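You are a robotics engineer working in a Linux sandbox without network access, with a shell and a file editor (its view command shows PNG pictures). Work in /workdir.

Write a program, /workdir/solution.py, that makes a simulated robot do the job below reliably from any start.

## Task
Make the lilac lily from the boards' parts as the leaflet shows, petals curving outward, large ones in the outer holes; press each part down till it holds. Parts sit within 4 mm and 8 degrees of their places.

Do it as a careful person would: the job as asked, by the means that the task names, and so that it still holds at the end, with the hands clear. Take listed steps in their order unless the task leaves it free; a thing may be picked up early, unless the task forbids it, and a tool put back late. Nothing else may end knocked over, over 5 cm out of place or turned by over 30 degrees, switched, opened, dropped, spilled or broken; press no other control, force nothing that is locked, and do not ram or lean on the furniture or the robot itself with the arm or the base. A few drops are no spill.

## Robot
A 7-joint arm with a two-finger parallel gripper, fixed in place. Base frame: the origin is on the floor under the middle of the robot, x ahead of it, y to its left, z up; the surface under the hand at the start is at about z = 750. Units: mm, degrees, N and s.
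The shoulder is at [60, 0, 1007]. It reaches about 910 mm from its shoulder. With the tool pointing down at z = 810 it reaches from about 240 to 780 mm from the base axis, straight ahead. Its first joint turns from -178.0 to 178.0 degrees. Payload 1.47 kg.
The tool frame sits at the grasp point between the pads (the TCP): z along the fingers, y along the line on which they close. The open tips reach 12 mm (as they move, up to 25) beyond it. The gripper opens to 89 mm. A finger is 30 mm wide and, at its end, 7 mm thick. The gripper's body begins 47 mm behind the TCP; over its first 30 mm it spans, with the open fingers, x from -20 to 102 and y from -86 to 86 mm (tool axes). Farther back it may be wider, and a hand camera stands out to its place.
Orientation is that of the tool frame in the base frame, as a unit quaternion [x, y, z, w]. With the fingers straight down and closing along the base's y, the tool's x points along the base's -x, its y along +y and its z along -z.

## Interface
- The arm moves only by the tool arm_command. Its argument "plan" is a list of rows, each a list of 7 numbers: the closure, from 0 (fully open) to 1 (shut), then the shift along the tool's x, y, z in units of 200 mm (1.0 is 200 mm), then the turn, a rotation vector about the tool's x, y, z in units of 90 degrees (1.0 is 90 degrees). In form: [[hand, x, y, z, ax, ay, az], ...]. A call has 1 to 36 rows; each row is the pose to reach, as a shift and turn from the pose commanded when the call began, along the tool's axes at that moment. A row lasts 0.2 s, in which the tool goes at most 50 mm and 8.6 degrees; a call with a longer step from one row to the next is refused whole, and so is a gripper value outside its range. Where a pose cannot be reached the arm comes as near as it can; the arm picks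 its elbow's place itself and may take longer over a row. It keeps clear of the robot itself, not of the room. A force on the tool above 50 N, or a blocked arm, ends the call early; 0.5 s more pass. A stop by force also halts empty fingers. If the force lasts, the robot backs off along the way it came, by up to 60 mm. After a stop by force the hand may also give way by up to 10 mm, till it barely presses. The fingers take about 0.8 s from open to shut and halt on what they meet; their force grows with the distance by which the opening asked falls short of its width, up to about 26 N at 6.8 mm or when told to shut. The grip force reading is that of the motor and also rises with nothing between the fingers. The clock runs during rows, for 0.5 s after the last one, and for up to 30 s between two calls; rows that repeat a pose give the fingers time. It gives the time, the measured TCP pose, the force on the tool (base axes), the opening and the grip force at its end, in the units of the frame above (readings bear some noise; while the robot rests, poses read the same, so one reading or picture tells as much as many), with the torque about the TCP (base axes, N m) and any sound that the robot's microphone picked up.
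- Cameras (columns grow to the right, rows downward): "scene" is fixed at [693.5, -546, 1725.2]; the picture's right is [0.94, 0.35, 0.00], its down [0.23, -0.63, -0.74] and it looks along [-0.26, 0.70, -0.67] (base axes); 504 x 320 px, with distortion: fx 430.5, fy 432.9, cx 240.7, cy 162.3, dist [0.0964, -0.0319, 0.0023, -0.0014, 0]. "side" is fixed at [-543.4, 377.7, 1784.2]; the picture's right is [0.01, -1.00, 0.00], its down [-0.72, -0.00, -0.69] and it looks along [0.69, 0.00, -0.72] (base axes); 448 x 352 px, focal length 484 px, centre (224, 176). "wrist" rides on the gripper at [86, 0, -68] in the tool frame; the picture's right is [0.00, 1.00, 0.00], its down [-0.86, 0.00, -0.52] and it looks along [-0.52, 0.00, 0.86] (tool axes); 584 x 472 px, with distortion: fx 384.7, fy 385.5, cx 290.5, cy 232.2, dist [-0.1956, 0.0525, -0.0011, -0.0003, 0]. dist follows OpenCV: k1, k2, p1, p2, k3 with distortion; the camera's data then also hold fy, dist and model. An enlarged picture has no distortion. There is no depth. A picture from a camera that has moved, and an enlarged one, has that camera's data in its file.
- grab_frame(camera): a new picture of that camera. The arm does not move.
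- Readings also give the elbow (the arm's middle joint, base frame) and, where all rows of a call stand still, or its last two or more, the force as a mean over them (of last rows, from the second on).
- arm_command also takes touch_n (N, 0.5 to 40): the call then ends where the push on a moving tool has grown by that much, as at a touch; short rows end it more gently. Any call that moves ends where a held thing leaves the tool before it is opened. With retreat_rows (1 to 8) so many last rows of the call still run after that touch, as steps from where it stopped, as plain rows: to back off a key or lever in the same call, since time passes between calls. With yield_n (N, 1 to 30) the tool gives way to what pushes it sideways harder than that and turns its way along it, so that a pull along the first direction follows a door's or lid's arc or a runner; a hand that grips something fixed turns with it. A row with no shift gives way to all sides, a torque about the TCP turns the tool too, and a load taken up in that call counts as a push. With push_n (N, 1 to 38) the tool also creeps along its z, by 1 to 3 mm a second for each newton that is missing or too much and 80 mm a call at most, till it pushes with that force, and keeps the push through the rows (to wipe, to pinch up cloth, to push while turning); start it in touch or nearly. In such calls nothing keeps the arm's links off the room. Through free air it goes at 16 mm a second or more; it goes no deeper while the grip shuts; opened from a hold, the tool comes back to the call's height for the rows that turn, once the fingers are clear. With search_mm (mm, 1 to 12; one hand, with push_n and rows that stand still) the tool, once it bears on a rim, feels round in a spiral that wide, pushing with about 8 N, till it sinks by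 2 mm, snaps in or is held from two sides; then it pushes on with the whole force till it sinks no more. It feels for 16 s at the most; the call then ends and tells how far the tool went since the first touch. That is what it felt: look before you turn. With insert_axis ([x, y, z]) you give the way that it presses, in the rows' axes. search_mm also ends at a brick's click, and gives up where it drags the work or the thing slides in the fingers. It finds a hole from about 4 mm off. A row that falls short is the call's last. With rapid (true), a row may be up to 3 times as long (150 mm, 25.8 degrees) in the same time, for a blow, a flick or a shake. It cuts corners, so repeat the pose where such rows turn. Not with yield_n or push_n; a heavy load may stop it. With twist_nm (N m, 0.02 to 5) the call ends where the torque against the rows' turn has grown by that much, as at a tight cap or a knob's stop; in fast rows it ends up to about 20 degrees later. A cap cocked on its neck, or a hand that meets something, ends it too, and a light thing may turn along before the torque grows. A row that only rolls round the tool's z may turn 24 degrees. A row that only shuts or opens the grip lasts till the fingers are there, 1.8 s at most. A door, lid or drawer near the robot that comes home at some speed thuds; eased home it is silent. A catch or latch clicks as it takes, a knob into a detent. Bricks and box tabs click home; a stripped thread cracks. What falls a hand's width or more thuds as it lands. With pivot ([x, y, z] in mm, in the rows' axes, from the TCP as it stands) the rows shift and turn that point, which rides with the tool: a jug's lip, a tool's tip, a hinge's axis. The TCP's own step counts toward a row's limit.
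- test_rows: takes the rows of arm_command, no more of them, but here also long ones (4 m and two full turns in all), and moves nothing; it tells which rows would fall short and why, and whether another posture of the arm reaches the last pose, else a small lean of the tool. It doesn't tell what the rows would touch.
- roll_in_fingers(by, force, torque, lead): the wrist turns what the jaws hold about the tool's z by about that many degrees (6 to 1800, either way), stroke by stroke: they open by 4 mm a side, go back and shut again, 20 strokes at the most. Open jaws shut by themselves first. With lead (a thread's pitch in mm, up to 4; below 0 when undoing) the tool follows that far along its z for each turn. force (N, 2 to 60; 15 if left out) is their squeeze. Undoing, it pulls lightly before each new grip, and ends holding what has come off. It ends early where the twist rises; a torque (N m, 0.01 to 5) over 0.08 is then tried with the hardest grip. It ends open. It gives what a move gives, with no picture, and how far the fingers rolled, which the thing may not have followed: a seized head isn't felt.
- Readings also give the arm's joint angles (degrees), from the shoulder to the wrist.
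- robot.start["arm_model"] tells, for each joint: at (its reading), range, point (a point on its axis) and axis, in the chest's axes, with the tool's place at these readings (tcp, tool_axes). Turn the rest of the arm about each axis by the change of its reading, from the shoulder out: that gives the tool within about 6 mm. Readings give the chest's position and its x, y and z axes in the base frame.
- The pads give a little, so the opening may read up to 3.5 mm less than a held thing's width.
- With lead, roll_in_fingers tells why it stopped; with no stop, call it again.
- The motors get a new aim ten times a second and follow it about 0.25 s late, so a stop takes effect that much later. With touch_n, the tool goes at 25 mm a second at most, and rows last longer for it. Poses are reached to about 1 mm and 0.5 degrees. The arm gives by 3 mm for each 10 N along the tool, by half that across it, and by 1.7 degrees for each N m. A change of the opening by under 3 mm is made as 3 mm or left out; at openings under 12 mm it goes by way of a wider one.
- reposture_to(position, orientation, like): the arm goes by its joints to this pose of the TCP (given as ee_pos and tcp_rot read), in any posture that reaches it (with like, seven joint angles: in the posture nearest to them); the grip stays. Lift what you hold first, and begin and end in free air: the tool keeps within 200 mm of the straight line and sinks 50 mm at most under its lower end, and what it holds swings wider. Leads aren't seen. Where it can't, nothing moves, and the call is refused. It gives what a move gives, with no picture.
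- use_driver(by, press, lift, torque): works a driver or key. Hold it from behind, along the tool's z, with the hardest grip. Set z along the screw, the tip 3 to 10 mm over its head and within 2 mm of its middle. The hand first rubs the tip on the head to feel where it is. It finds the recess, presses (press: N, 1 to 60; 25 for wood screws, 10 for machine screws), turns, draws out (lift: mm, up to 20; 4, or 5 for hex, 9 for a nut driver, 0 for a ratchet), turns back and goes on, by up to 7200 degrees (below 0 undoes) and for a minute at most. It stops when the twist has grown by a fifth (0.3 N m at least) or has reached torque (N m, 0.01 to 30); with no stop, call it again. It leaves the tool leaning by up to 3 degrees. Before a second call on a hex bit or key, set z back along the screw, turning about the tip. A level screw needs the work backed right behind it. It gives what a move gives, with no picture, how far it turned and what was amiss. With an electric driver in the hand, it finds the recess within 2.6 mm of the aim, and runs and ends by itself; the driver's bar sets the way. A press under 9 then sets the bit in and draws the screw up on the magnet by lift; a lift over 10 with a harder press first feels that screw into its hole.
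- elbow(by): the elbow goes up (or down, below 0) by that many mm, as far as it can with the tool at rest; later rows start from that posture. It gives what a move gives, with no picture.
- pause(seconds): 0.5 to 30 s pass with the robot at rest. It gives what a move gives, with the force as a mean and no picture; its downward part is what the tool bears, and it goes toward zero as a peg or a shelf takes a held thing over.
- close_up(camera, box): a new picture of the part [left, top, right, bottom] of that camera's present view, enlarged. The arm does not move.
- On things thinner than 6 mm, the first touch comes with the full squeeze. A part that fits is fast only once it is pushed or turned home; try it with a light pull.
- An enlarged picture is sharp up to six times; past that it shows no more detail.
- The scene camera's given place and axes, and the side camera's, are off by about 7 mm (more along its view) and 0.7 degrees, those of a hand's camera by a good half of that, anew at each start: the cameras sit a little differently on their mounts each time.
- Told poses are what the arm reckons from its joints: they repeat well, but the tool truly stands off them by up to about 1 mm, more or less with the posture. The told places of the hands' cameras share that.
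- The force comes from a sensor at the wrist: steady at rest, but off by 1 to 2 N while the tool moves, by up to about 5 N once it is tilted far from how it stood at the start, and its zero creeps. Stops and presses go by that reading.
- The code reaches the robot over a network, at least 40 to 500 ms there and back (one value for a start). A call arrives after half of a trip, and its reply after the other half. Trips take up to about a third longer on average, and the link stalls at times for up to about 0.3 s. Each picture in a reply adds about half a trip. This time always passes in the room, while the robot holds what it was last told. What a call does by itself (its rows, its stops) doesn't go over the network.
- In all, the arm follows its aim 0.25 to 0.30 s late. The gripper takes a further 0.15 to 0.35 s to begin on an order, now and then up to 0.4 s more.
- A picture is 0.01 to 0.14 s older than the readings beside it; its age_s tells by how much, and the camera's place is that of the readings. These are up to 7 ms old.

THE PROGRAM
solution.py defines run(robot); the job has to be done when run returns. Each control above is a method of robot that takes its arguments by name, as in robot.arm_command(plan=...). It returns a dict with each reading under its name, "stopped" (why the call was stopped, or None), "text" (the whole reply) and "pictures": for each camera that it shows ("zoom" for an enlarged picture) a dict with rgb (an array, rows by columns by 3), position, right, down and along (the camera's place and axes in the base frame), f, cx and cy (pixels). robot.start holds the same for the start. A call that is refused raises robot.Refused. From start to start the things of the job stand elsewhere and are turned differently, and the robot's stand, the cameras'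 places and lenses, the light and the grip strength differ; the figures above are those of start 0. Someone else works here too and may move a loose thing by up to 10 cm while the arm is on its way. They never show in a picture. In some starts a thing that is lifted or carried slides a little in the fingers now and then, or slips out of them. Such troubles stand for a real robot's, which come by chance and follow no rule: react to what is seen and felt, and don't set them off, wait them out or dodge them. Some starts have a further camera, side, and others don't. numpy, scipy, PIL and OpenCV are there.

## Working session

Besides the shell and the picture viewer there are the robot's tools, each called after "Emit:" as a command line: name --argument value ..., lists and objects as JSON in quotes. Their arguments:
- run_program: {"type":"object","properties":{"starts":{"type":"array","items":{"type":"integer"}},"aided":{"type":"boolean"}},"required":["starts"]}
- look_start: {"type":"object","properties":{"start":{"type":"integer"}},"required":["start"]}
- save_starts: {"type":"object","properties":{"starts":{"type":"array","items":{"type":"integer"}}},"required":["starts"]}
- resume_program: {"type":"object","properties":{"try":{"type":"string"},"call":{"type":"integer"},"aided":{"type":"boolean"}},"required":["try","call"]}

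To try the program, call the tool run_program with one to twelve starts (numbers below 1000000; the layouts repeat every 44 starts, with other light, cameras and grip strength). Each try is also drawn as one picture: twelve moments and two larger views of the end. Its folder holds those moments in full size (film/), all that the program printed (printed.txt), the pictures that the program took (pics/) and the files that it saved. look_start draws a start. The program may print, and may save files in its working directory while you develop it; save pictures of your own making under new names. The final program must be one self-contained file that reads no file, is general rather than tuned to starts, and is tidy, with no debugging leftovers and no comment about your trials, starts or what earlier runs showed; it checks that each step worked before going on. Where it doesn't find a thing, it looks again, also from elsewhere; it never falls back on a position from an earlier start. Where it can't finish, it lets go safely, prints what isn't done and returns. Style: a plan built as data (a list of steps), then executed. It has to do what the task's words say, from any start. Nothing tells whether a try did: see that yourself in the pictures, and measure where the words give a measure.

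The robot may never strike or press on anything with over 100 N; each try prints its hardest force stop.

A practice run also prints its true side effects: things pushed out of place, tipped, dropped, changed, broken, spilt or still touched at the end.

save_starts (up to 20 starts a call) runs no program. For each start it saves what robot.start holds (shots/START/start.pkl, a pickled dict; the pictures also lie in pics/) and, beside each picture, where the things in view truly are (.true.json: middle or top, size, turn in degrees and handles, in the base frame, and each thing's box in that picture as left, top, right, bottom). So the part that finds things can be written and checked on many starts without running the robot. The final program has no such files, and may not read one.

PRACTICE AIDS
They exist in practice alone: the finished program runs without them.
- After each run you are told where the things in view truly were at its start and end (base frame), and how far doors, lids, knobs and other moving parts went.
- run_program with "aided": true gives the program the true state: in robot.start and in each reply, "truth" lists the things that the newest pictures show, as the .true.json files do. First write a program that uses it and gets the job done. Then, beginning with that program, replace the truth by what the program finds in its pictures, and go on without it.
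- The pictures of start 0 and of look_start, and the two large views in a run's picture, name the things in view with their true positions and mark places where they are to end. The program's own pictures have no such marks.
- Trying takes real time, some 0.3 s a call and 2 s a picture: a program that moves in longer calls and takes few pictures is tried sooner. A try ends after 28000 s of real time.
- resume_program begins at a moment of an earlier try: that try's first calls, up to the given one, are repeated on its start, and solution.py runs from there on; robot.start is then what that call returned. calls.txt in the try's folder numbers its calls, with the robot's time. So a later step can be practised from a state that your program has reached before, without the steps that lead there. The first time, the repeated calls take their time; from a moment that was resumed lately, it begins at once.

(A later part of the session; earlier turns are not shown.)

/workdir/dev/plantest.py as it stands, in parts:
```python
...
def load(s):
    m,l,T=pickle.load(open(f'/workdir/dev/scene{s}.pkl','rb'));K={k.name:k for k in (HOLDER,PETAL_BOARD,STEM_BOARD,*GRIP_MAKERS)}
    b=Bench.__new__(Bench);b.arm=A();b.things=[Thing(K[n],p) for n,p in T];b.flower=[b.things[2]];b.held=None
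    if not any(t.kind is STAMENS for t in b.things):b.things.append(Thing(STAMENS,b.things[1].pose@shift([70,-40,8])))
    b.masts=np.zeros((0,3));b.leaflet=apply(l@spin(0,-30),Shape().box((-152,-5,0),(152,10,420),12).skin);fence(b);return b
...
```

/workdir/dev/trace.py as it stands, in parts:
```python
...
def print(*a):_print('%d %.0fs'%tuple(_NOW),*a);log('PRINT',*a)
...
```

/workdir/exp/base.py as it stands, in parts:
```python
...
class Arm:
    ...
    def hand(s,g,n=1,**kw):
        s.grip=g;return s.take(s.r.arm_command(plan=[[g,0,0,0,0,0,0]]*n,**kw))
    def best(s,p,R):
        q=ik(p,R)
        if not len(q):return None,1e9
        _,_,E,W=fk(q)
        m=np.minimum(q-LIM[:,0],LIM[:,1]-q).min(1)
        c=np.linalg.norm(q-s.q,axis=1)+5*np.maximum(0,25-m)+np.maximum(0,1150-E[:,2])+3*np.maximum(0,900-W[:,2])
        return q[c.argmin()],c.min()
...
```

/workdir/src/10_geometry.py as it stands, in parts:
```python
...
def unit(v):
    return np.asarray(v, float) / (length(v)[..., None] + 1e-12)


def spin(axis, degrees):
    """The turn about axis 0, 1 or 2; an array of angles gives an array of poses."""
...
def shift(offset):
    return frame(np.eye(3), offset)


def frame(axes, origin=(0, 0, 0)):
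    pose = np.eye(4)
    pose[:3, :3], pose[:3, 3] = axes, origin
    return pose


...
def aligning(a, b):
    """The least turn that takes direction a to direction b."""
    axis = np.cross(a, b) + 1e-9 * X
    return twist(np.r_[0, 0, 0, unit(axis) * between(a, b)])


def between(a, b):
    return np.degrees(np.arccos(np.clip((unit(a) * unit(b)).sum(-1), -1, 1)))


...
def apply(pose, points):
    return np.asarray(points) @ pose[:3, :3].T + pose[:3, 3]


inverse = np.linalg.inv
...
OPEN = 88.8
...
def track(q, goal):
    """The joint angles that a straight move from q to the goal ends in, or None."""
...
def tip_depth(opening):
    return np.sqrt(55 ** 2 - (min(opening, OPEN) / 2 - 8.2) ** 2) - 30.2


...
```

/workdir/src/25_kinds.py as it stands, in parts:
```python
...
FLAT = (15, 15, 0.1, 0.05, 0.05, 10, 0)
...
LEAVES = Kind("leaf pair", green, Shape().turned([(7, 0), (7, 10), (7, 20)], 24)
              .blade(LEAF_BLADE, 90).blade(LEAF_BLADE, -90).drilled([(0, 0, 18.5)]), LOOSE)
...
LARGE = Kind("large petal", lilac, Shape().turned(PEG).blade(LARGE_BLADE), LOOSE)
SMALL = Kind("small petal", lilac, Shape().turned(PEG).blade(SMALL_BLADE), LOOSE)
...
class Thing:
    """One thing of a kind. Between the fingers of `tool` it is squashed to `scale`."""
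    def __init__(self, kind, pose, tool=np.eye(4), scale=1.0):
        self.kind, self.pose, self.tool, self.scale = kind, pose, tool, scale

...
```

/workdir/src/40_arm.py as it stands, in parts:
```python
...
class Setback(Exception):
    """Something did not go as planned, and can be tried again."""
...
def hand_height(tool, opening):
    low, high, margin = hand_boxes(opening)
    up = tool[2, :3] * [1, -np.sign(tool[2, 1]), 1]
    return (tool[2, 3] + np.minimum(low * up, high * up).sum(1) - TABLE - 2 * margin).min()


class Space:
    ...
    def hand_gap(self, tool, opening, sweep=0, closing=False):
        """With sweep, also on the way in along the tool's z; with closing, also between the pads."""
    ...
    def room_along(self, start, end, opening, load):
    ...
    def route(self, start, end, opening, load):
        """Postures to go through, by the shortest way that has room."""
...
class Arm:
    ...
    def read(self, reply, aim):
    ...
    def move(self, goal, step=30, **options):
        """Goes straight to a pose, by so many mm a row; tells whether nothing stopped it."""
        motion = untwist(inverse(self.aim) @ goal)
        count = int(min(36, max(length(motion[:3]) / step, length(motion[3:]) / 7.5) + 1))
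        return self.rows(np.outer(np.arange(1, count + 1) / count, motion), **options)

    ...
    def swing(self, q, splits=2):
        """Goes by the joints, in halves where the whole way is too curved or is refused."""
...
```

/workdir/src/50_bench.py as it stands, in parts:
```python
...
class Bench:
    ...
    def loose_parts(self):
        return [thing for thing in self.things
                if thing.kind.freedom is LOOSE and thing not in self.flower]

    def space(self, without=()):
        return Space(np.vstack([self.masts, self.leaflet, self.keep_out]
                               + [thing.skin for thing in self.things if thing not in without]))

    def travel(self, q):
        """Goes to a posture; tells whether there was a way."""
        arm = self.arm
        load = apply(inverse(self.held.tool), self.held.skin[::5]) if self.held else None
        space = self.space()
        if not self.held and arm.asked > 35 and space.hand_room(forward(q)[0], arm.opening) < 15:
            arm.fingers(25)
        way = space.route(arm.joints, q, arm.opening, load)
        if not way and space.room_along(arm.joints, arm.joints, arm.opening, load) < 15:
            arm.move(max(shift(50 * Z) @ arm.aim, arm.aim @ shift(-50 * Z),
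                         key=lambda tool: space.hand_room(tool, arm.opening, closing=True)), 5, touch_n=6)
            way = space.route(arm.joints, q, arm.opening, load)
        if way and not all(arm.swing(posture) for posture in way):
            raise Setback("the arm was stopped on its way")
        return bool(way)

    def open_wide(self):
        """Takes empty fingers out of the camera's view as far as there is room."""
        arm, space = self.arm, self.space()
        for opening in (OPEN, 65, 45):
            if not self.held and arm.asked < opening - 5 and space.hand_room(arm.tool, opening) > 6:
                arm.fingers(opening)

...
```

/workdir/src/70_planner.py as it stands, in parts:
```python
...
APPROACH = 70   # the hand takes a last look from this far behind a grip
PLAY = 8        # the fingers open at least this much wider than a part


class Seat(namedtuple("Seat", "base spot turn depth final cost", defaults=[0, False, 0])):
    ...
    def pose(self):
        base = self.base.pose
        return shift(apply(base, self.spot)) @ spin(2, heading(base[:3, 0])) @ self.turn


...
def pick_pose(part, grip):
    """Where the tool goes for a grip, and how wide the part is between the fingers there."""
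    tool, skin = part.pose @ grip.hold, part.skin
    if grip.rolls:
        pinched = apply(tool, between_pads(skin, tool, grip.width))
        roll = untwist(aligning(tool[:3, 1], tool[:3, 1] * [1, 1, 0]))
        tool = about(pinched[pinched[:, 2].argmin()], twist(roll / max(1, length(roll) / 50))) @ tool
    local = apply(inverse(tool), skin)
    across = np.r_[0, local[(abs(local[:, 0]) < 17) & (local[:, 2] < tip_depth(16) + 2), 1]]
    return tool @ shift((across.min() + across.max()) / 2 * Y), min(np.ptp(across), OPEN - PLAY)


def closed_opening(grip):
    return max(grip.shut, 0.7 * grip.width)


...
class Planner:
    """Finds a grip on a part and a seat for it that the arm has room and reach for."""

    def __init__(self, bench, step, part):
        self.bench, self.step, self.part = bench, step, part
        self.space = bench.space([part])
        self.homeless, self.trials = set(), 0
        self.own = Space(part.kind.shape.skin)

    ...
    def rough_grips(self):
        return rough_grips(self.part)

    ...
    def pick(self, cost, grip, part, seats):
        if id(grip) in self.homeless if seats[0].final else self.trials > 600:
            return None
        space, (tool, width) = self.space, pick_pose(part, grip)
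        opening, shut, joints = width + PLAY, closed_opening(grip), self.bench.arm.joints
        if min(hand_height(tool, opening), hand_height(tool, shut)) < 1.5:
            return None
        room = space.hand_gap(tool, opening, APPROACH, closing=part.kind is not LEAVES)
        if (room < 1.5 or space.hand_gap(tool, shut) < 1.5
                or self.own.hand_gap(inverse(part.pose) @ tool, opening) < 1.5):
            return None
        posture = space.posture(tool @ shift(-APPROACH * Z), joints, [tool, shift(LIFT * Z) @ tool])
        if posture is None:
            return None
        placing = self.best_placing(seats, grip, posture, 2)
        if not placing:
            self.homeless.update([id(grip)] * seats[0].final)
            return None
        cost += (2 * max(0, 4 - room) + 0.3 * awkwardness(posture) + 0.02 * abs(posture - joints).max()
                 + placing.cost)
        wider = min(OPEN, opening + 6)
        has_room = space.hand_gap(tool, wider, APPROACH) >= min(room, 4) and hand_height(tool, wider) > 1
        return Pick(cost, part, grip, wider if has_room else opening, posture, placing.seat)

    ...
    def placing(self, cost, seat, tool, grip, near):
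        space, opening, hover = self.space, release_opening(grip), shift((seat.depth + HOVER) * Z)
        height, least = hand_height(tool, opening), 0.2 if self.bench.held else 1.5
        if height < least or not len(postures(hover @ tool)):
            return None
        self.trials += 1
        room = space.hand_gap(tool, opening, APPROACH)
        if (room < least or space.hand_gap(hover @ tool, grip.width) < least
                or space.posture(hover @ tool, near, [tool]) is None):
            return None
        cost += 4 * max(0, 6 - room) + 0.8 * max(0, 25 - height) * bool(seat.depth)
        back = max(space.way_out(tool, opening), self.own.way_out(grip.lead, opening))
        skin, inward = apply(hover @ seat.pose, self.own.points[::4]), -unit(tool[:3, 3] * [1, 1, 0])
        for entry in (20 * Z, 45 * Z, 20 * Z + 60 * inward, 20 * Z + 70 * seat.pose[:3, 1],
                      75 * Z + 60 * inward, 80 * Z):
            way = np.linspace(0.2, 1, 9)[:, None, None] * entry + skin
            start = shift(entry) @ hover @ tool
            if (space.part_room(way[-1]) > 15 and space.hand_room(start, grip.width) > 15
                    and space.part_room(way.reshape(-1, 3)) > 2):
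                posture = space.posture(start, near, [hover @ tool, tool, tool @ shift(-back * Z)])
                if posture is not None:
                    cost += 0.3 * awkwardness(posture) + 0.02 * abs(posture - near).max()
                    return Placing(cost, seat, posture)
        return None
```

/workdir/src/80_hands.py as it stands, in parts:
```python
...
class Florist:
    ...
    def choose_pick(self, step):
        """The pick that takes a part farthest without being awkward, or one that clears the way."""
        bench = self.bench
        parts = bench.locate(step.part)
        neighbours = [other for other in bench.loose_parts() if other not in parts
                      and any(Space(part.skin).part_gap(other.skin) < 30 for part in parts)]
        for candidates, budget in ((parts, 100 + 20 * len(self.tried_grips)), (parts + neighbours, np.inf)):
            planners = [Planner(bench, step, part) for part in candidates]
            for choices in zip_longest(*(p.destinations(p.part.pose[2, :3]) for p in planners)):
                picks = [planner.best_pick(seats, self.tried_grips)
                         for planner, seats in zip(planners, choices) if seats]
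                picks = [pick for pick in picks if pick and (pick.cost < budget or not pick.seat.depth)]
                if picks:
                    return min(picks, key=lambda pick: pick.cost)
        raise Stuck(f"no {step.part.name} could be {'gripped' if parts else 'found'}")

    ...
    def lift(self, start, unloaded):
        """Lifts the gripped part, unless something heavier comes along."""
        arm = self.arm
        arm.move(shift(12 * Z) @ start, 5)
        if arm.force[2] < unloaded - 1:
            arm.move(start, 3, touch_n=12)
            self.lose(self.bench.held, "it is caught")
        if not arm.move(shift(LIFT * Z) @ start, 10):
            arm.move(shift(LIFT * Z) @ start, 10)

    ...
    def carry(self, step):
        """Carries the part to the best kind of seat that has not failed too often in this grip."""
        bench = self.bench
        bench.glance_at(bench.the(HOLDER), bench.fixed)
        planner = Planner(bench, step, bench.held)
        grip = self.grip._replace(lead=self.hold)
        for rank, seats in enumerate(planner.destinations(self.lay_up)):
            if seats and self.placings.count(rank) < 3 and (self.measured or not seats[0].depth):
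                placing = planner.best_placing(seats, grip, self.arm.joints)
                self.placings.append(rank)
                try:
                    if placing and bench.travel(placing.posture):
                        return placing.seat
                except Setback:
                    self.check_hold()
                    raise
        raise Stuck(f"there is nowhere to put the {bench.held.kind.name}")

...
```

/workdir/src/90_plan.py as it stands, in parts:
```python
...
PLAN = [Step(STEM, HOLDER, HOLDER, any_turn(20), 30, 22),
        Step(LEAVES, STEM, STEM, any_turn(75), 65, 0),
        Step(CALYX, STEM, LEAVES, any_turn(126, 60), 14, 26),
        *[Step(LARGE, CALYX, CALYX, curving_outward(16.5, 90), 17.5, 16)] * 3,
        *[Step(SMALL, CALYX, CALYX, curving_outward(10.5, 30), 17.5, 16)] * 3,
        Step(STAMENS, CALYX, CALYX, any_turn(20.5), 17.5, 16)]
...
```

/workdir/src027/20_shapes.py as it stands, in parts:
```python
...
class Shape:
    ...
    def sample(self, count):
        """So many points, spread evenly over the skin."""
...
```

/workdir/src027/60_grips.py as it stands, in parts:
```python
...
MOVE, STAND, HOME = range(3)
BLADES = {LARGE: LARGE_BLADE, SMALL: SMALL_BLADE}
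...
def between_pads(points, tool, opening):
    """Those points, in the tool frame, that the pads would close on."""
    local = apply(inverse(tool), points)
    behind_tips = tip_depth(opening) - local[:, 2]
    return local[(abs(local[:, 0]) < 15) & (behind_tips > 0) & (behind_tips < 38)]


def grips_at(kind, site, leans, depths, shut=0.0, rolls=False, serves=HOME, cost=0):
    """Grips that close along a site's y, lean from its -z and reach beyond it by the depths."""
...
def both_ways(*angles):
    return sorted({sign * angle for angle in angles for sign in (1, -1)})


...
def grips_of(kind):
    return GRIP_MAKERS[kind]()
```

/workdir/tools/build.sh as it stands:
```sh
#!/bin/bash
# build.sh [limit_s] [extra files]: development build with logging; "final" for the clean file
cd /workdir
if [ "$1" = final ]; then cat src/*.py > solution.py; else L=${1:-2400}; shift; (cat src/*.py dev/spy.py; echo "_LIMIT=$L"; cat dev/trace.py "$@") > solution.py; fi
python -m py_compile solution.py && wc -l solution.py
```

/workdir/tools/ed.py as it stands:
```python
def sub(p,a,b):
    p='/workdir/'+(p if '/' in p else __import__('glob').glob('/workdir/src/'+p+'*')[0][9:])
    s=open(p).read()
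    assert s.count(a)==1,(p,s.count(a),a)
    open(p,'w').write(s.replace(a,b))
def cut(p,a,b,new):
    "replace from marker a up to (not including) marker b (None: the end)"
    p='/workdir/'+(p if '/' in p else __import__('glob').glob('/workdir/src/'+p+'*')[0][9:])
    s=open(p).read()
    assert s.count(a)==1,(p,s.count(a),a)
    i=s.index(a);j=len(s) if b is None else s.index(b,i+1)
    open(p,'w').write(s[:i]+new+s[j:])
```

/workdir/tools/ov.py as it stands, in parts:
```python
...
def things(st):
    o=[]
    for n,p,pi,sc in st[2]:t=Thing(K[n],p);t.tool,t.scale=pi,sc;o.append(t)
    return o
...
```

```bash
cd /workdir && cat > /tmp/e.py <<'EOF'
from ed import *
cut('50','        way = space.route(arm.joints, q, arm.opening, load)\n        if not way and','    def open_wide','''
        def room(tool):
            posture = track(arm.joints, tool)
            return -np.inf if posture is None else space.room_along(posture, posture, arm.opening, load)

        for _ in range(3):
            way = space.route(arm.joints, q, arm.opening, load)
            if way or room(arm.tool) > 15:
                break
            arm.move(max((shift(40 * unit(step)) @ arm.aim for step in (
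                -arm.aim[:3, 2], Z, Z + X, Z - X, Z + Y, Z - Y)), key=room), 5, touch_n=5)
        if way and not all(arm.swing(posture) for posture in way):
            raise Setback("the arm was stopped on its way")
        return bool(way)

''')
sub('80','unloaded - 1:','unloaded - 1.2:')
EOF
PYTHONPATH=tools python /tmp/e.py && tools/build.sh && export OMP_NUM_THREADS=1 && (python dev/plantest.py 0 4 6 7 10 13 > /tmp/a.out 2>&1 &  python dev/plantest.py 17 19 23 24 28 > /tmp/b.out 2>&1; wait; cat /tmp/a.out /tmp/b.out | cut -c1-210)
```

```text
1998 solution.py
== 0 holder at 527
large | peta c75 g4 w13 tilt 37>58 room 2,5 1.5s | HOME c14 g0 w37 tilt 0>0 room 20,20 0.1s
large | rest0 c32 g26 w6 tilt 0>13 room 10,10 3.1s | peta c60 g0 w13 tilt 31>59 room 19,7 0.5s | HOME c19 g0 w37 tilt 0>0 room 20,20 0.2s
large | rest0 c36 g27 w7 tilt 0>2 room 5,14 1.2s | peta c77 g4 w12 tilt 18>67 room 20,7 0.9s | HOME c21 g0 w37 tilt 0>0 room 20,20 0.1s
small | peta c59 g10 w12 tilt 37>56 room 2,7 1.2s | HOME c53 g21 w27 tilt 15>15 room 20,2 0.8s
small | peta c57 g13 w12 tilt 34>56 room 10,7 0.7s | HOME c47 g16 w27 tilt 30>30 room 20,3 0.8s
small | peta c62 g6 w12 tilt 31>55 room 20,14 0.3s | HOME c59 g30 w27 tilt 0>0 room 20,2 0.5s
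== 4 holder at 703
large | HOME c21 g0 w37 tilt 4>0 room 20,20 0.2s
large | stem c79 g14 w12 tilt 20>57 room 2,6 0.4s | HOME c10 g0 w37 tilt 0>0 room 20,20 0.1s
large | rest24 c126 g27 w7 tilt 56>64 room 18,4 2.2s | stem c77 g4 w14 tilt 34>60 room 10,14 0.6s | HOME c21 g0 w37 tilt 15>15 room 20,20 0.1s
small | peta c61 g4 w11 tilt 22>55 room 6,8 0.7s | HOME c58 g21 w27 tilt 15>15 room 20,2 0.6s
small | rest0 c81 g29 w9 tilt 30>44 room 2,19 3.1s | peta c81 g6 w12 tilt 31>55 room 20,15 0.6s | HOME c58 g30 w27 tilt 0>0 room 20,2 1.1s
small | rest11 c61 g14 w9 tilt 3>32 room 2,13 1.6s | peta c68 g6 w12 tilt 31>55 room 20,15 0.3s | HOME c63 g30 w27 tilt 0>0 room 20,2 1.0s
stame | HOME c27 g0 w20 tilt 14>15 room 20,3 24.4s
== 6 holder at 613
large | peta c87 g4 w14 tilt 46>60 room 19,6 1.1s | HOME c13 g0 w37 tilt 0>0 room 20,20 0.1s
large | rest24 c120 g26 w6 tilt 56>67 room 4,1 2.3s | peta c66 g4 w13 tilt 28>58 room 20,5 1.0s | HOME c11 g0 w37 tilt 0>0 room 20,20 0.1s
large | rest0 c30 g24 w4 tilt 0>10 room 18,20 1.4s | stem c69 g14 w12 tilt 26>57 room 20,5 0.3s | HOME c16 g0 w37 tilt 0>0 room 20,20 0.1s
small | peta c91 g3 w10 tilt 21>65 room 17,12 2.0s | HOME c54 g21 w27 tilt 15>15 room 20,2 0.9s
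small | rest0 c45 g29 w9 tilt 0>6 room 8,4 3.1s | peta c73 g6 w12 tilt 31>55 room 20,15 0.4s | HOME c52 g21 w27 tilt 15>15 room 20,2 0.7s
small | rest0 c71 g62 w11 tilt 0>6 room 6,8 1.6s | peta c72 g9 w12 tilt 31>55 room 20,16 0.3s | HOME c56 g21 w27 tilt 15>15 room 20,2 0.8s
== 7 holder at 706
large | peta c74 g12 w13 tilt 20>59 room 6,12 0.8s | HOME c15 g0 w37 tilt 0>0 room 20,20 0.1s
large | stem c72 g8 w12 tilt 26>57 room 20,3 0.5s | HOME c17 g0 w37 tilt 0>0 room 20,20 0.1s
large | peta c76 g4 w13 tilt 33>58 room 5,5 0.3s | HOME c26 g0 w37 tilt 15>15 room 20,20 0.2s
small | peta c63 g13 w12 tilt 34>56 room 5,10 0.7s | HOME c52 g21 w27 tilt 15>15 room 20,2 0.8s
small | stem c66 g14 w10 tilt 27>55 room 20,8 0.5s | HOME c48 g16 w27 tilt 30>30 room 20,3 0.4s
small | rest0 c65 g31 w11 tilt 38>41 room 4,20 2.7s | stem c56 g6 w12 tilt 31>55 room 20,15 0.3s | HOME c51 g32 w27 tilt 0>0 room 20,2 0.8s
== 10 holder at 529
large | peta c48 g16 w37 tilt 21>30 room 2,20 1.4s | HOME c12 g0 w37 tilt 0>0 room 20,20 0.1s
large | peta c80 g16 w14 tilt 34>60 room 4,12 0.9s | HOME c18 g0 w37 tilt 0>0 room 20,20 0.2s
large | peta c87 g0 w13 tilt 31>59 room 20,10 0.5s | HOME c29 g0 w37 tilt 0>0 room 20,20 0.1s
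small | peta c62 g9 w12 tilt 27>55 room 2,17 1.8s | HOME c50 g21 w27 tilt 15>15 room 20,2 0.7s
small | peta c59 g9 w12 tilt 32>55 room 13,7 1.8s | HOME c52 g16 w27 tilt 30>30 room 20,3 0.7s
small | peta c89 g4 w10 tilt 18>65 room 16,8 1.1s | HOME c56 g30 w27 tilt 0>0 room 20,2 0.5s
== 13 holder at 622
large | HOME c17 g0 w37 tilt 4>0 room 14,20 0.2s
large | peta c71 g12 w13 tilt 32>59 room 2,10 0.6s | HOME c17 g0 w37 tilt 0>0 room 11,20 0.2s
large | peta c73 g0 w13 tilt 21>59 room 6,10 0.4s | HOME c15 g0 w37 tilt 0>0 room 20,20 0.1s
small | peta c71 g6 w12 tilt 32>55 room 10,14 1.2s | HOME c54 g17 w27 tilt 15>15 room 20,2 0.8s
small | stem c85 g15 w10 tilt 23>65 room 2,4 0.8s | HOME c53 g16 w27 tilt 30>30 room 20,3 0.5s
small | rest0 c66 g58 w12 tilt 0>5 room 5,8 1.6s | peta c55 g6 w12 tilt 31>55 room 20,15 0.3s | HOME c60 g30 w27 tilt 0>0 room 20,2 0.6s
== 17 holder at 452
large | HOME c14 g0 w37 tilt 3>0 room 20,20 0.6s
large | peta c72 g0 w13 tilt 31>59 room 18,10 1.4s | HOME c12 g0 w37 tilt 0>0 room 20,20 0.2s
large | peta c100 g19 w12 tilt 18>67 room 2,9 1.0s | HOME c15 g0 w37 tilt 0>0 room 20,20 0.1s
small | peta c76 g15 w12 tilt 26>55 room 2,18 2.8s | HOME c49 g21 w27 tilt 15>15 room 20,2 0.8s
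small | rest11 c48 g4 w11 tilt 1>33 room 3,8 3.8s | peta c64 g6 w12 tilt 31>55 room 6,8 1.6s | HOME c55 g30 w27 tilt 0>0 room 13,2 0.7s
small | rest0 c113 g90 w38 tilt 25>25 room 8,7 2.3s | peta c69 g6 w12 tilt 31>55 room 9,8 0.7s | HOME c59 g30 w27 tilt 0>0 room 13,2 0.5s
== 19 holder at 429
large | HOME c20 g0 w37 tilt 4>0 room 17,20 0.2s
large | HOME c24 g0 w37 tilt 3>0 room 20,20 0.1s
large | stem c76 g4 w13 tilt 34>58 room 10,8 0.6s | HOME c12 g0 w37 tilt 0>0 room 10,20 0.1s
small | stem c72 g9 w12 tilt 24>55 room 2,16 0.7s | HOME c48 g21 w27 tilt 15>15 room 20,2 0.6s
small | rest0 c70 g35 w11 tilt 25>25 room 3,12 3.4s | rest11 c50 g0 w10 tilt 4>33 room 20,8 4.1s | stem c63 g6 w12 tilt 31>55 room 20,16 0.5s | HOME c51 g30 w27 tilt 0>0 room 14,2 0.5s
small | rest0 c96 g29 w9 tilt 56>52 room 7,6 1.8s | stem c60 g6 w12 tilt 31>55 room 20,16 0.4s | HOME c54 g16 w27 tilt 30>30 room 20,3 0.4s
== 23 holder at 451
large | rest0 c24 g3 w12 tilt 2>13 room 2,8 6.3s | stem c68 g0 w13 tilt 31>59 room 20,9 1.4s | HOME c10 g0 w37 tilt 0>0 room 20,20 0.1s
large | rest0 c43 g28 w8 tilt 0>5 room 13,19 3.4s | rest11 c43 g0 w12 tilt 4>25 room 20,12 4.6s | stem c147 g4 w13 tilt 1>90 room 20,2 2.4s | HOME c15 g0 w37 tilt 0>0 room 20,20 0.1s
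large | rest11 c55 g0 w12 tilt 29>42 room 15,8 2.1s | stem c67 g0 w13 tilt 31>59 room 20,9 0.4s | HOME c13 g0 w37 tilt 0>0 room 20,20 0.1s
small | HOME c80 g30 w27 tilt 54>0 room 7,2 0.4s
small | peta c67 g6 w12 tilt 33>55 room 20,15 0.7s | HOME c59 g30 w27 tilt 0>0 room 20,2 1.0s
small | rest0 c76 g52 w8 tilt 25>27 room 3,6 2.4s | peta c68 g9 w12 tilt 31>55 room 20,17 0.3s | HOME c61 g30 w27 tilt 0>0 room 20,2 0.9s
== 24 holder at 631
large | HOME c16 g0 w37 tilt 3>0 room 14,20 0.3s
large | HOME c16 g0 w37 tilt 4>0 room 20,20 0.2s
large | peta c72 g3 w13 tilt 31>59 room 19,11 0.5s | HOME c17 g0 w37 tilt 0>0 room 20,20 0.1s
small | HOME c60 g21 w27 tilt 13>15 room 20,2 0.7s
small | rest11 c102 g36 w11 tilt 38>56 room 2,3 1.8s | rest0 c44 g35 w8 tilt 0>6 room 4,8 3.7s | peta c69 g6 w12 tilt 31>55 room 20,15 1.1s | HOME c56 g21 w27 tilt 15>15 room 20,2 0.6s
small | rest11 c50 g0 w10 tilt 4>33 room 20,8 2.1s | stem c59 g6 w12 tilt 31>55 room 20,15 0.3s | HOME c78 g30 w27 tilt 0>0 room 10,2 0.7s
== 28 holder at 562
large | HOME c13 g0 w37 tilt 4>0 room 20,20 0.1s
large | peta c74 g0 w13 tilt 30>59 room 17,10 0.7s | HOME c9 g0 w37 tilt 0>0 room 20,20 0.1s
large | FAIL [] 0.0s
small | peta c76 g13 w12 tilt 29>56 room 2,20 2.6s | HOME c50 g10 w27 tilt 30>30 room 20,2 0.8s
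small | peta c76 g6 w12 tilt 25>55 room 2,14 2.0s | HOME c58 g16 w27 tilt 30>30 room 20,3 0.9s
small | FAIL [[-0.83, -0.52, 0.21]] 1.9s
```

```bash
cd /workdir && export OMP_NUM_THREADS=1 && cat > /tmp/s.py <<'EOF'
exec(open('/workdir/dev/plantest.py').read().split("if __name__")[0])
from collections import Counter
b=load(28)
for p in b.loose_parts():
    if p.kind in BLADES:
        loc=apply(inverse(b.things[0].pose),p.skin);print(p.kind.name,loc.min(0),loc.max(0),p.pose[2,:3])
p=[p for p in b.loose_parts() if p.kind is SMALL and abs(p.pose[2,0]+.83)<.02 and abs(p.pose[2,1]+.52)<.01][0]
b.things=[t for t in b.things if t is p or t.kind.freedom is FLAT]
P=Planner(b,PLAN[6],p);C=Counter();best=[]
for g in grips_of(p.kind)+P.rough_grips:
    t=p.pose@g.hold
    if between(t[:3,2],-Z)>65 or not(g.rolls or abs(t[2,1])<.7):continue
    tool,w=pick_pose(p,g)
    for play in (8,4):
      o=w+play
      best.append((min(hand_height(tool,o),hand_height(tool,.7*g.width),P.space.hand_gap(tool,o,APPROACH,closing=True),P.space.hand_gap(tool,.7*g.width)),play,w,g.width,g.cost,g.rolls,between(t[:3,2],-Z),P.own.hand_gap(inverse(p.pose)@tool,o)))
for x in sorted(best)[::-1][:12]:print(np.array(x))
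im=np.full((900,1400,3),255,np.uint8)
for t,c in ((b.things[0],None),(p,(200,0,200))):
    for x,y,z in sorted(apply(inverse(b.things[0].pose),t.skin).tolist(),key=lambda v:v[2]):cv2.circle(im,(int(700+5*x),int(450-5*y)),4,c and (200,int(z*8),200) or (0,int(z*9),200),-1)
cv2.imwrite('view/m.png',cv2.resize(im,None,fx=.5,fy=.5,interpolation=cv2.INTER_AREA))
EOF
python /tmp/s.py
```

```text
large petal [-18.7  10.9  10.3] [18.6 85.9 83.9] [ 0.  -0.1  1. ]
small petal [ 88.9 -46.7   0.6] [148.1  32.2  30.7] [-0.8 -0.6  0.3]
large petal [-183.8   -5.8    0.4] [-132.8   90.1   36. ] [-0.9 -0.3  0.4]
small petal [-58.  -33.5   8. ] [37.1 -4.8 33. ] [-0.8 -0.5  0.2]
small petal [ -32.8 -133.6    1.1] [ 38.2 -63.4  31.2] [-0.8 -0.5  0.3]
[ 1.6  4.   8.2  8.1 47.   0.  25.   2. ]
[ 1.6  4.   8.2  8.1 47.   0.  25.   2. ]
[ 0.8  4.  10.1  7.2 27.6  0.  25.   2. ]
[ 0.8  4.  10.1  7.2 27.6  0.  25.   2. ]
[ 0.8  8.  21.9 17.6 71.4  0.   0.   3.1]
[ 0.8  4.  21.9 17.6 71.4  0.   0.   2. ]
[ 0.8  8.  21.9 17.6 71.4  0.   0.   3.1]
[ 0.8  4.  21.9 17.6 71.4  0.   0.   2. ]
[ 0.7  8.  22.5 19.7 68.2  0.   0.   4. ]
[ 0.7  8.  22.5 19.7 68.2  0.   0.   4. ]
[ 0.7  4.  22.5 19.7 68.2  0.   0.   2. ]
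[ 0.7  4.  22.5 19.7 68.2  0.   0.   2. ]
```

View /workdir/view/m.png

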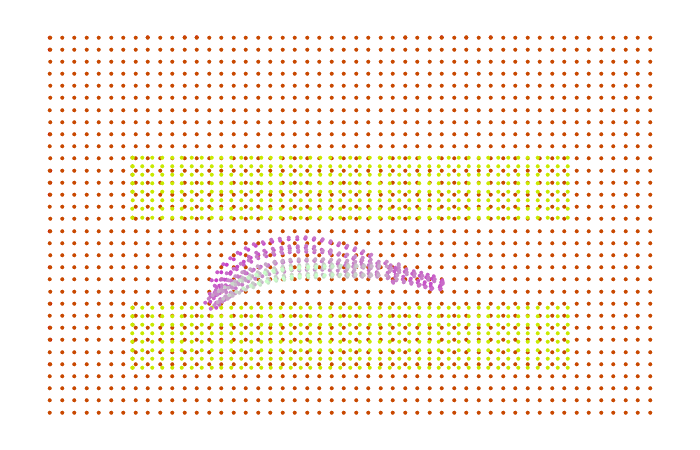

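```bash
cd /workdir && export OMP_NUM_THREADS=1 && cat > /tmp/s2.py <<'EOF'
exec(open('/workdir/dev/plantest.py').read().split("if __name__")[0])
b=load(28);B=b.things[0];base=b.things[:3];rng=np.random.default_rng(int(sys.argv[1]))
def hgt(p):
    x,y=abs(p[:,0]),p[:,1]
    return np.where((x<87)&((abs(y-15)<12)|(abs(y+45)<12)),26,np.where((x<120)&(abs(y)<75),8,0))
def rough2(part,n,yaws,tilts,leans,depths):
    shape, level, grips = part.kind.shape, frame(part.pose[:3, :3].T), []
    for point, yaw, tilt in product(shape.sample(n), yaws, tilts):
        site = shift(point) @ level @ spin(2, yaw) @ spin(0, tilt)
        for grip in grips_at(part.kind, site, both_ways(*leans), depths, serves=MOVE):
            _, y, z = between_pads(shape.skin, grip.hold, grip.width).T
            contact = max(z[side * y > (side * y).max() - 1.5].min() for side in (1, -1))
            bite = tip_depth(grip.width) - contact
            if grip.width < 50 and bite > 1:grips.append(grip._replace(cost=20 + grip.width + 6 * max(0, 7 - bite)))
    return grips
def best(p,G,play,least):
    P=Planner(b,PLAN[6],p)
    for g in sorted(G,key=lambda g:g.cost):
        t=p.pose@g.hold
        if between(t[:3,2],-Z)>65 or abs(t[2,1])>(.85 if g.rolls else .7):continue
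        tool,w=pick_pose(p,g);o=w+play
        if min(hand_height(tool,o),hand_height(tool,.7*g.width))>least and P.space.hand_gap(tool,o,APPROACH,closing=True)>least and P.space.hand_gap(tool,.7*g.width)>least and P.own.hand_gap(inverse(p.pose)@tool,o)>least:return round(g.cost)
n=0
while n<60:
    k=(LARGE,SMALL)[rng.integers(2)];u=np.array([.9,-.26,.34] if k is LARGE else [.84,-.5,.22])*[rng.choice([1,-1]),1,1]
    if rng.random()<.3:u=np.array([0,-1,.75 if k is LARGE else .3])
    T=spin(2,rng.uniform(0,360))@aligning(u,Z)@shift(-k.shape.middle);T=shift([rng.uniform(-110,110),rng.uniform(-70,45),0])@T
    s=apply(T,k.shape.skin);z=(hgt(s)-s[:,2]).max()
    if (s[:,2]+z).min()>9:continue
    n+=1;p=Thing(k,B.pose@shift(z*Z)@T);b.things=base+[p];G=grips_of(k)+rough_grips(p)
    r=[best(p,G,8,1.5)]
    if r[0] is None or r[0]>60:
        r.append(best(p,G,4,.3));t=time.time();G2=rough2(p,30,range(0,180,15),(0,20,-20),(0,25),(4,7,10,13));r+=[best(p,G2,8,1.5),best(p,G2,4,.3),round(time.time()-t)]
        print(k.name,u,np.round(apply(T,k.shape.middle)),r,flush=True)
EOF
python /tmp/s2.py 1 > /tmp/a.out & python /tmp/s2.py 2; wait; cat /tmp/a.out
```

```text
small petal [ 0.8 -0.5  0.2] [-68. -22.   0.] [None, 48, 46, 28, 6]
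```

```bash
cd /workdir && cat > /tmp/e.py <<'EOF'
from ed import *
sub('70','''    def __init__(self, bench, step, part):
        self.bench, self.step, self.part = bench, step, part
''','''    def __init__(self, bench, step, part, leeway=ROOMY):
        self.bench, self.step, self.part, self.leeway = bench, step, part, leeway
''')
sub('70','''PLAY = 8        # the fingers open at least this much wider than a part
''','''
# play: the fingers open at least this much wider than a part. room: the least gap around the hand.
Leeway = namedtuple("Leeway", "play room")
ROOMY, TIGHT = Leeway(8, 1.5), Leeway(4, 0.2)
''')
sub('70','min(np.ptp(across), OPEN - PLAY)','min(np.ptp(across), OPEN - ROOMY.play)')
cut('70','        space, (tool, width) = self.space, pick_pose','        posture = space.posture(tool @ shift(-APPROACH','''        space, (tool, width), (play, least) = self.space, pick_pose(part, grip), self.leeway
        opening, shut, joints = width + play, closed_opening(grip), self.bench.arm.joints
        if min(hand_height(tool, opening), hand_height(tool, shut)) < 1.5:
            return None
        room = space.hand_gap(tool, opening, APPROACH, closing=part.kind is not LEAVES)
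        if (room < least or space.hand_gap(tool, shut) < least
                or self.own.hand_gap(inverse(part.pose) @ tool, opening) < least):
            return None
''')
sub('70','0.2 if self.bench.held else 1.5','self.leeway.room')
sub('80','''        for candidates, budget in ((parts, 100 + 20 * len(self.tried_grips)), (parts + neighbours, np.inf)):
            planners = [Planner(bench, step, part) for part in candidates]
''','''        for candidates, leeway, budget in ((parts, ROOMY, 105 + 20 * len(self.tried_grips)),
                                           (parts + neighbours, ROOMY, np.inf), (parts, TIGHT, np.inf)):
            planners = [Planner(bench, step, part, leeway) for part in candidates]
''')
sub('80','Planner(bench, step, bench.held)','Planner(bench, step, bench.held, TIGHT)')
EOF
PYTHONPATH=tools python /tmp/e.py && tools/build.sh 1500 && export OMP_NUM_THREADS=1 && cat dev/replay.py && timeout 500 python dev/replay.py 027_start23 2>&1 | tail -5
```

```text
2002 solution.py
# replay.py RUN : runs the dev build against recorded replies, in runs/rep_<start>
import sys,os,runpy;sys.path.insert(0,'/workdir/tools')
from rp import *
R=replies(sys.argv[1])
class Done(BaseException):pass
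class Robot:
    class Refused(Exception):pass
    start=R[0][2];n=0
    def __getattr__(s,name):
        def call(**kw):
            s.n+=1
            if s.n>=len(R) or R[s.n][0]!=name:raise Done()
            return R[s.n][2]
        return call
d='/workdir/runs/rep_'+sys.argv[1].split('start')[-1];os.makedirs(d,exist_ok=True);os.chdir(d)
try:runpy.run_path('/workdir/solution.py')['run'](Robot())
except Done:pass
```

```bash
cd /workdir && tail -12 runs/rep_23/log.txt | cut -c1-200; python -m pyflakes solution.py 2>&1 | head -3
```

```text
      calyx@[ 289.7 -333.6  749.7] err[-1.2  0.7 -0.3] tilt 1/0 yaw -81/-81
      leaf pair@[ 465.  -490.7  756.4] err[ 0.   0.6 -0.6] tilt 76/77 yaw 171/-9
      stamen bunch@[ 366.1 -441.9  760.2] err[-0.8  1.   1.2] tilt 0/0 yaw -88/-83 cpu 13.9
  26   22.0 < choose_pick stem@[ 423.5 -279.7  757.5] err[-0.2  0.7 -0.5] tilt 2/2 yaw -83/-83 cost 9/0 up [  2.2   2.2 100. ] hold [ -0.   -0.  134.5] z [   0.    0. -100.] w 5.8 open 20 tilt 2 
  27   34.1   . swing [-24.2  -4.5 -12.9 123.2  -1.5  59.2  17.1] dq 70 dt 12.1 off 10 
  30   34.1     fit pick_up 0.79 [-0.2 -0.2  0.1  0.3 -0.1 -0.8] sc 1.00 stem@[ 423.4 -279.6  757.6] err[-0.4  0.4 -0.4] tilt 2/2 yaw -84/-83
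  31   36.4   . rows 1 {} [ 418.5 -275.9  962. ] F [ 0.  -0.1 -0.1] w 19.60 0.10   
  32   37.4   . rows 2 {} [ 419.  -277.5  926.8] F [-0.3 -0.3 -0.1] w 19.60 0.10   
  33   39.9   . rows 9 {'touch_n': 5} [ 419.6 -277.9  892.3] F [-0.4 -0.1 -0.3] w 19.60 0.00   
  34   41.3   . rows 1 {} [ 419.6 -277.8  892.1] F [0.3 0.  0.1] w 6.10 26.90   
  35   42.5   . rows 3 {} [ 419.6 -277.8  892.1] F [0.4 0.1 0. ] w 6.10 27.00   
  36   44.5   . rows 3 {} [ 419.9 -277.4  952.1] F [-0.1  0.  -0.1] w 6.10 26.80   
python3.13: No module named pyflakes
```

Emit:
run_program --starts '[24,17,10,7]' --aided true

```text
start 24: the program ran to its end; ended at 995 s after 655 calls; force stops 0; side effects: lily small on the floor; picture: runs/028_start24/film.png
truly, at the start (base frame, mm): iron stem holder middle [511.0, 370.0, 775.0], turned -87.0 degrees; green leaf pair middle [649.0, 221.0, 762.0], turned -34.0 degrees; large lily petal middle [185.0, 545.0, 796.0], turned -44.0 degrees; large lily petal middle [239.0, 493.0, 796.0], turned -44.0 degrees; large lily petal middle [425.0, 484.0, 757.0], turned 118.0 degrees; small lily petal middle [87.0, 501.0, 753.0], turned 147.0 degrees; small lily petal middle [277.0, 412.0, 802.0], turned -27.0 degrees; small lily petal middle [193.0, 335.0, 770.0], turned 82.0 degrees; taped lily stem middle [560.0, 237.0, 828.0], turned -45.0 degrees; green lily calyx middle [757.0, 113.0, 769.0], turned -151.0 degrees; white lily stamen bunch middle [619.0, 74.0, 811.0], turned -45.0 degrees; stem board middle [597.0, 152.0, 768.0], turned -45.0 degrees; petal board middle [206.0, 458.0, 763.0], turned -44.0 degrees; lily leaflet middle [569.0, 638.0, 926.0], turned -44.0 degrees
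truly, at the end (base frame, mm): iron stem holder middle [511.0, 370.0, 775.0], turned -87.0 degrees; green leaf pair middle [511.0, 370.0, 857.0], turned -40.0 degrees; large lily petal middle [527.0, 324.0, 955.0], turned -160.0 degrees; large lily petal middle [463.0, 379.0, 955.0], turned 79.0 degrees; large lily petal middle [543.0, 407.0, 955.0], turned -42.0 degrees; small lily petal middle [100.0, 259.0, 18.0], turned 72.0 degrees; small lily petal middle [502.0, 396.0, 961.0], turned 19.0 degrees; small lily petal middle [538.0, 366.0, 961.0], turned -100.0 degrees; taped lily stem middle [511.0, 370.0, 840.0], turned -38.0 degrees; green lily calyx middle [511.0, 370.0, 915.0], turned -160.0 degrees; white lily stamen bunch middle [618.0, 74.0, 811.0], turned -45.0 degrees; stem board middle [597.0, 152.0, 768.0], turned -45.0 degrees
truly, parts that move: glue gun trigger turns from 0 (shut) to 22 (open) degrees: -0 at the start, -0 to -0 on the way, -0 at the end; glue gun switch turns from -12 (shut) to 12 (open) degrees: 12 at the start, 12 to 12 on the way, 12 at the end
289 422s small petal: it was not where it had been seen
400 597s small petal: there is no way to it
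400 597s small petal: there is no way to it
473 705s small petal: it is not in the fingers
578 864s small petal: it is not in the fingers
650 987s no small petal could be found
651 995s Not done: small petal, stamen bunch

start 17: the program ran to its end; ended at 750 s after 649 calls; force stops 0; side effects: none; picture: runs/028_start17/film.png
truly, at the start (base frame, mm): iron stem holder middle [451.0, -34.0, 775.0], turned -10.0 degrees; green leaf pair middle [472.0, -472.0, 770.0], turned -175.0 degrees; large lily petal middle [433.0, 265.0, 796.0], turned -90.0 degrees; large lily petal middle [446.0, 192.0, 765.0], turned -171.0 degrees; large lily petal middle [327.0, 344.0, 757.0], turned 125.0 degrees; small lily petal middle [458.0, 336.0, 753.0], turned -73.0 degrees; small lily petal middle [465.0, 94.0, 757.0], turned 66.0 degrees; small lily petal middle [320.0, 87.0, 753.0], turned -119.0 degrees; taped lily stem middle [457.0, -266.0, 828.0], turned -92.0 degrees; green lily calyx middle [380.0, -237.0, 777.0], turned -90.0 degrees; white lily stamen bunch middle [378.0, -419.0, 811.0], turned -92.0 degrees; petal board middle [385.0, 190.0, 763.0], turned -90.0 degrees; green floral tape roll middle [560.0, 445.0, 756.0], turned -90.0 degrees; spare glue stick middle [525.0, 570.0, 753.0], turned -86.0 degrees; pliers middle [598.0, 548.0, 758.0], turned -80.0 degrees
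truly, at the end (base frame, mm): iron stem holder middle [451.0, -34.0, 775.0], turned -10.0 degrees; green leaf pair middle [451.0, -34.0, 857.0], turned -166.0 degrees; large lily petal middle [415.0, -67.0, 955.0], turned 132.0 degrees; large lily petal middle [498.0, -48.0, 955.0], turned -107.0 degrees; large lily petal middle [439.0, 13.0, 955.0], turned 13.0 degrees; small lily petal middle [458.0, -60.0, 961.0], turned -162.0 degrees; small lily petal middle [470.0, -15.0, 961.0], turned -45.0 degrees; small lily petal middle [314.0, 84.0, 753.0], turned -119.0 degrees; taped lily stem middle [451.0, -34.0, 840.0], turned -84.0 degrees; green lily calyx middle [451.0, -34.0, 915.0], turned -105.0 degrees; white lily stamen bunch middle [376.0, -419.0, 811.0], turned -90.0 degrees; lily leaflet middle [752.0, 45.0, 926.0], turned -89.0 degrees; stem board middle [416.0, -349.0, 768.0], turned -90.0 degrees
truly, parts that move: glue gun trigger turns from 0 (shut) to 22 (open) degrees: -0 at the start, -0 to -0 on the way, -0 at the end
258 303s large petal: there is no way to it
258 303s large petal: there is no way to it
258 303s large petal: there is no way to it
279 330s large petal: the fingers met something
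433 490s small petal: it did not find the hole
505 560s small petal: it did not find the hole
646 719s small petal: there is no way to it
646 719s small petal: there is no way to it
646 719s small petal: there is no way to it
646 719s small petal: there is no way to it
646 719s small petal: there is no way to it
646 719s small petal: there is no way to it
646 719s small petal: there is no way to it
646 719s small petal: there is no way to it
646 719s small petal: there is no way to it
646 719s small petal: there is no way to it
646 719s small petal: there is no way to it
646 719s small petal: there is no way to it
646 719s small petal: there is no way to it
646 719s small petal: there is no way to it
646 719s small petal: there is no way to it
646 719s small petal: there is no way to it
646 719s small petal: there is no way to it
646 719s small petal: there is no way to it
646 719s small petal: there is no way to it
646 719s small petal: there is no way to it
646 719s small petal: there is no way to it
646 719s small petal: there is no way to it
646 719s small petal: there is no way to it
646 719s small petal: there is no way to it
646 719s the small petal could not be put in its place
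647 750s Not done: small petal, stamen bunch

start 10: the program ran to its end; ended at 1275 s after 998 calls; force stops 0; side effects: none; picture: runs/028_start10/film.png
truly, at the start (base frame, mm): iron stem holder middle [528.0, -27.0, 775.0], turned -157.0 degrees; green leaf pair middle [386.0, -431.0, 762.0], turned -168.0 degrees; large lily petal middle [486.0, 374.0, 757.0], turned 139.0 degrees; large lily petal middle [348.0, 269.0, 770.0], turned 10.0 degrees; large lily petal middle [414.0, 212.0, 765.0], turned -43.0 degrees; small lily petal middle [326.0, 391.0, 758.0], turned -85.0 degrees; small lily petal middle [282.0, 195.0, 755.0], turned -1.0 degrees; small lily petal middle [333.0, 72.0, 753.0], turned -96.0 degrees; taped lily stem middle [468.0, -158.0, 828.0], turned -87.0 degrees; green lily calyx middle [367.0, -114.0, 769.0], turned 172.0 degrees; white lily stamen bunch middle [402.0, -318.0, 811.0], turned -87.0 degrees; stem board middle [439.0, -246.0, 768.0], turned -87.0 degrees; lily leaflet middle [773.0, 98.0, 926.0], turned -88.0 degrees; lilac pipe cleaner middle [812.0, -114.0, 778.0]; tan rubber band middle [651.0, -401.0, 751.0]; lilac pipe cleaner middle [812.0, -111.0, 768.0]
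truly, at the end (base frame, mm): iron stem holder middle [528.0, -27.0, 775.0], turned -157.0 degrees; green leaf pair middle [528.0, -27.0, 857.0], turned -138.0 degrees; large lily petal middle [561.0, -62.0, 955.0], turned -136.0 degrees; large lily petal middle [481.0, -39.0, 955.0], turned 106.0 degrees; large lily petal middle [541.0, 20.0, 955.0], turned -14.0 degrees; small lily petal middle [555.0, -20.0, 961.0], turned -74.0 degrees; small lily petal middle [520.0, -53.0, 961.0], turned 163.0 degrees; small lily petal middle [509.0, -8.0, 961.0], turned 47.0 degrees; taped lily stem middle [528.0, -27.0, 840.0], turned -103.0 degrees; green lily calyx middle [528.0, -27.0, 915.0], turned 101.0 degrees; white lily stamen bunch middle [528.0, -27.0, 970.0], turned -139.0 degrees; stem board middle [439.0, -244.0, 768.0], turned -87.0 degrees; lily leaflet middle [773.0, 98.0, 926.0], turned -88.0 degrees
415 539s small petal: it did not find the hole
634 808s stamen bunch: it did not find the hole
652 842s stamen bunch: it did not find the hole
670 877s stamen bunch: it did not find the hole
736 961s stamen bunch: it did not snap in
767 1003s stamen bunch: it did not snap in
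796 1044s stamen bunch: it did not snap in
810 1061s stamen bunch: it did not find the hole
863 1122s stamen bunch: it did not find the hole
883 1141s stamen bunch: it could not be lined up
903 1159s stamen bunch: it could not be lined up
917 1177s stamen bunch: it did not find the hole
997 1275s The lily is complete.

start 7: the program ran to its end; ended at 1501 s after 1055 calls; force stops 0; side effects: lily small is still touched; picture: runs/028_start7/film.png
truly, at the start (base frame, mm): iron stem holder middle [562.0, 430.0, 775.0], turned 154.0 degrees; green leaf pair middle [631.0, 150.0, 770.0], turned -40.0 degrees; large lily petal middle [142.0, 507.0, 761.0], turned 118.0 degrees; large lily petal middle [323.0, 439.0, 771.0], turned -94.0 degrees; large lily petal middle [211.0, 630.0, 757.0], turned 178.0 degrees; small lily petal middle [397.0, 314.0, 753.0], turned -86.0 degrees; small lily petal middle [226.0, 361.0, 768.0], turned 57.0 degrees; small lily petal middle [189.0, 422.0, 755.0], turned 42.0 degrees; taped lily stem middle [537.0, 227.0, 828.0], turned -40.0 degrees; green lily calyx middle [753.0, 201.0, 769.0], turned 15.0 degrees; white lily stamen bunch middle [610.0, 70.0, 811.0], turned -40.0 degrees; petal board middle [278.0, 464.0, 763.0], turned -46.0 degrees
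truly, at the end (base frame, mm): iron stem holder middle [562.0, 430.0, 775.0], turned 154.0 degrees; green leaf pair middle [563.0, 430.0, 857.0], turned 29.0 degrees; large lily petal middle [537.0, 389.0, 955.0], turned 148.0 degrees; large lily petal middle [540.0, 473.0, 955.0], turned 28.0 degrees; large lily petal middle [611.0, 428.0, 955.0], turned -92.0 degrees; small lily petal middle [577.0, 453.0, 961.0], turned -32.0 degrees; small lily petal middle [535.0, 431.0, 961.0], turned 88.0 degrees; small lily petal middle [575.0, 406.0, 961.0], turned -152.0 degrees; taped lily stem middle [562.0, 430.0, 840.0], turned -44.0 degrees; green lily calyx middle [562.0, 430.0, 915.0], turned 28.0 degrees; white lily stamen bunch middle [737.0, 127.0, 757.0], turned 90.0 degrees; lily leaflet middle [645.0, 652.0, 926.0], turned -41.0 degrees; stem board middle [524.0, 157.0, 768.0], turned -53.0 degrees; lilac pipe cleaner middle [831.0, 529.0, 778.0]; lilac pipe cleaner middle [830.0, 536.0, 774.0]; lilac pipe cleaner middle [829.0, 531.0, 768.0]
86 129s leaf pair: it is caught
108 163s leaf pair: it is caught
131 201s leaf pair: it is caught
154 239s leaf pair: it is caught
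176 274s leaf pair: it is caught
198 310s leaf pair: it is caught
220 348s leaf pair: it is caught
238 374s leaf pair: the fingers met something
256 408s leaf pair: the fingers met something
280 447s leaf pair: it is caught
302 483s leaf pair: it is caught
551 811s large petal: its seat has been moved
574 837s large petal: it is not in the fingers
689 1000s small petal: it did not snap in
715 1036s small petal: it did not snap in
739 1068s small petal: it did not snap in
881 1259s small petal: it is not in the fingers
881 1259s small petal: there is no way to it
1052 1501s time limit
```

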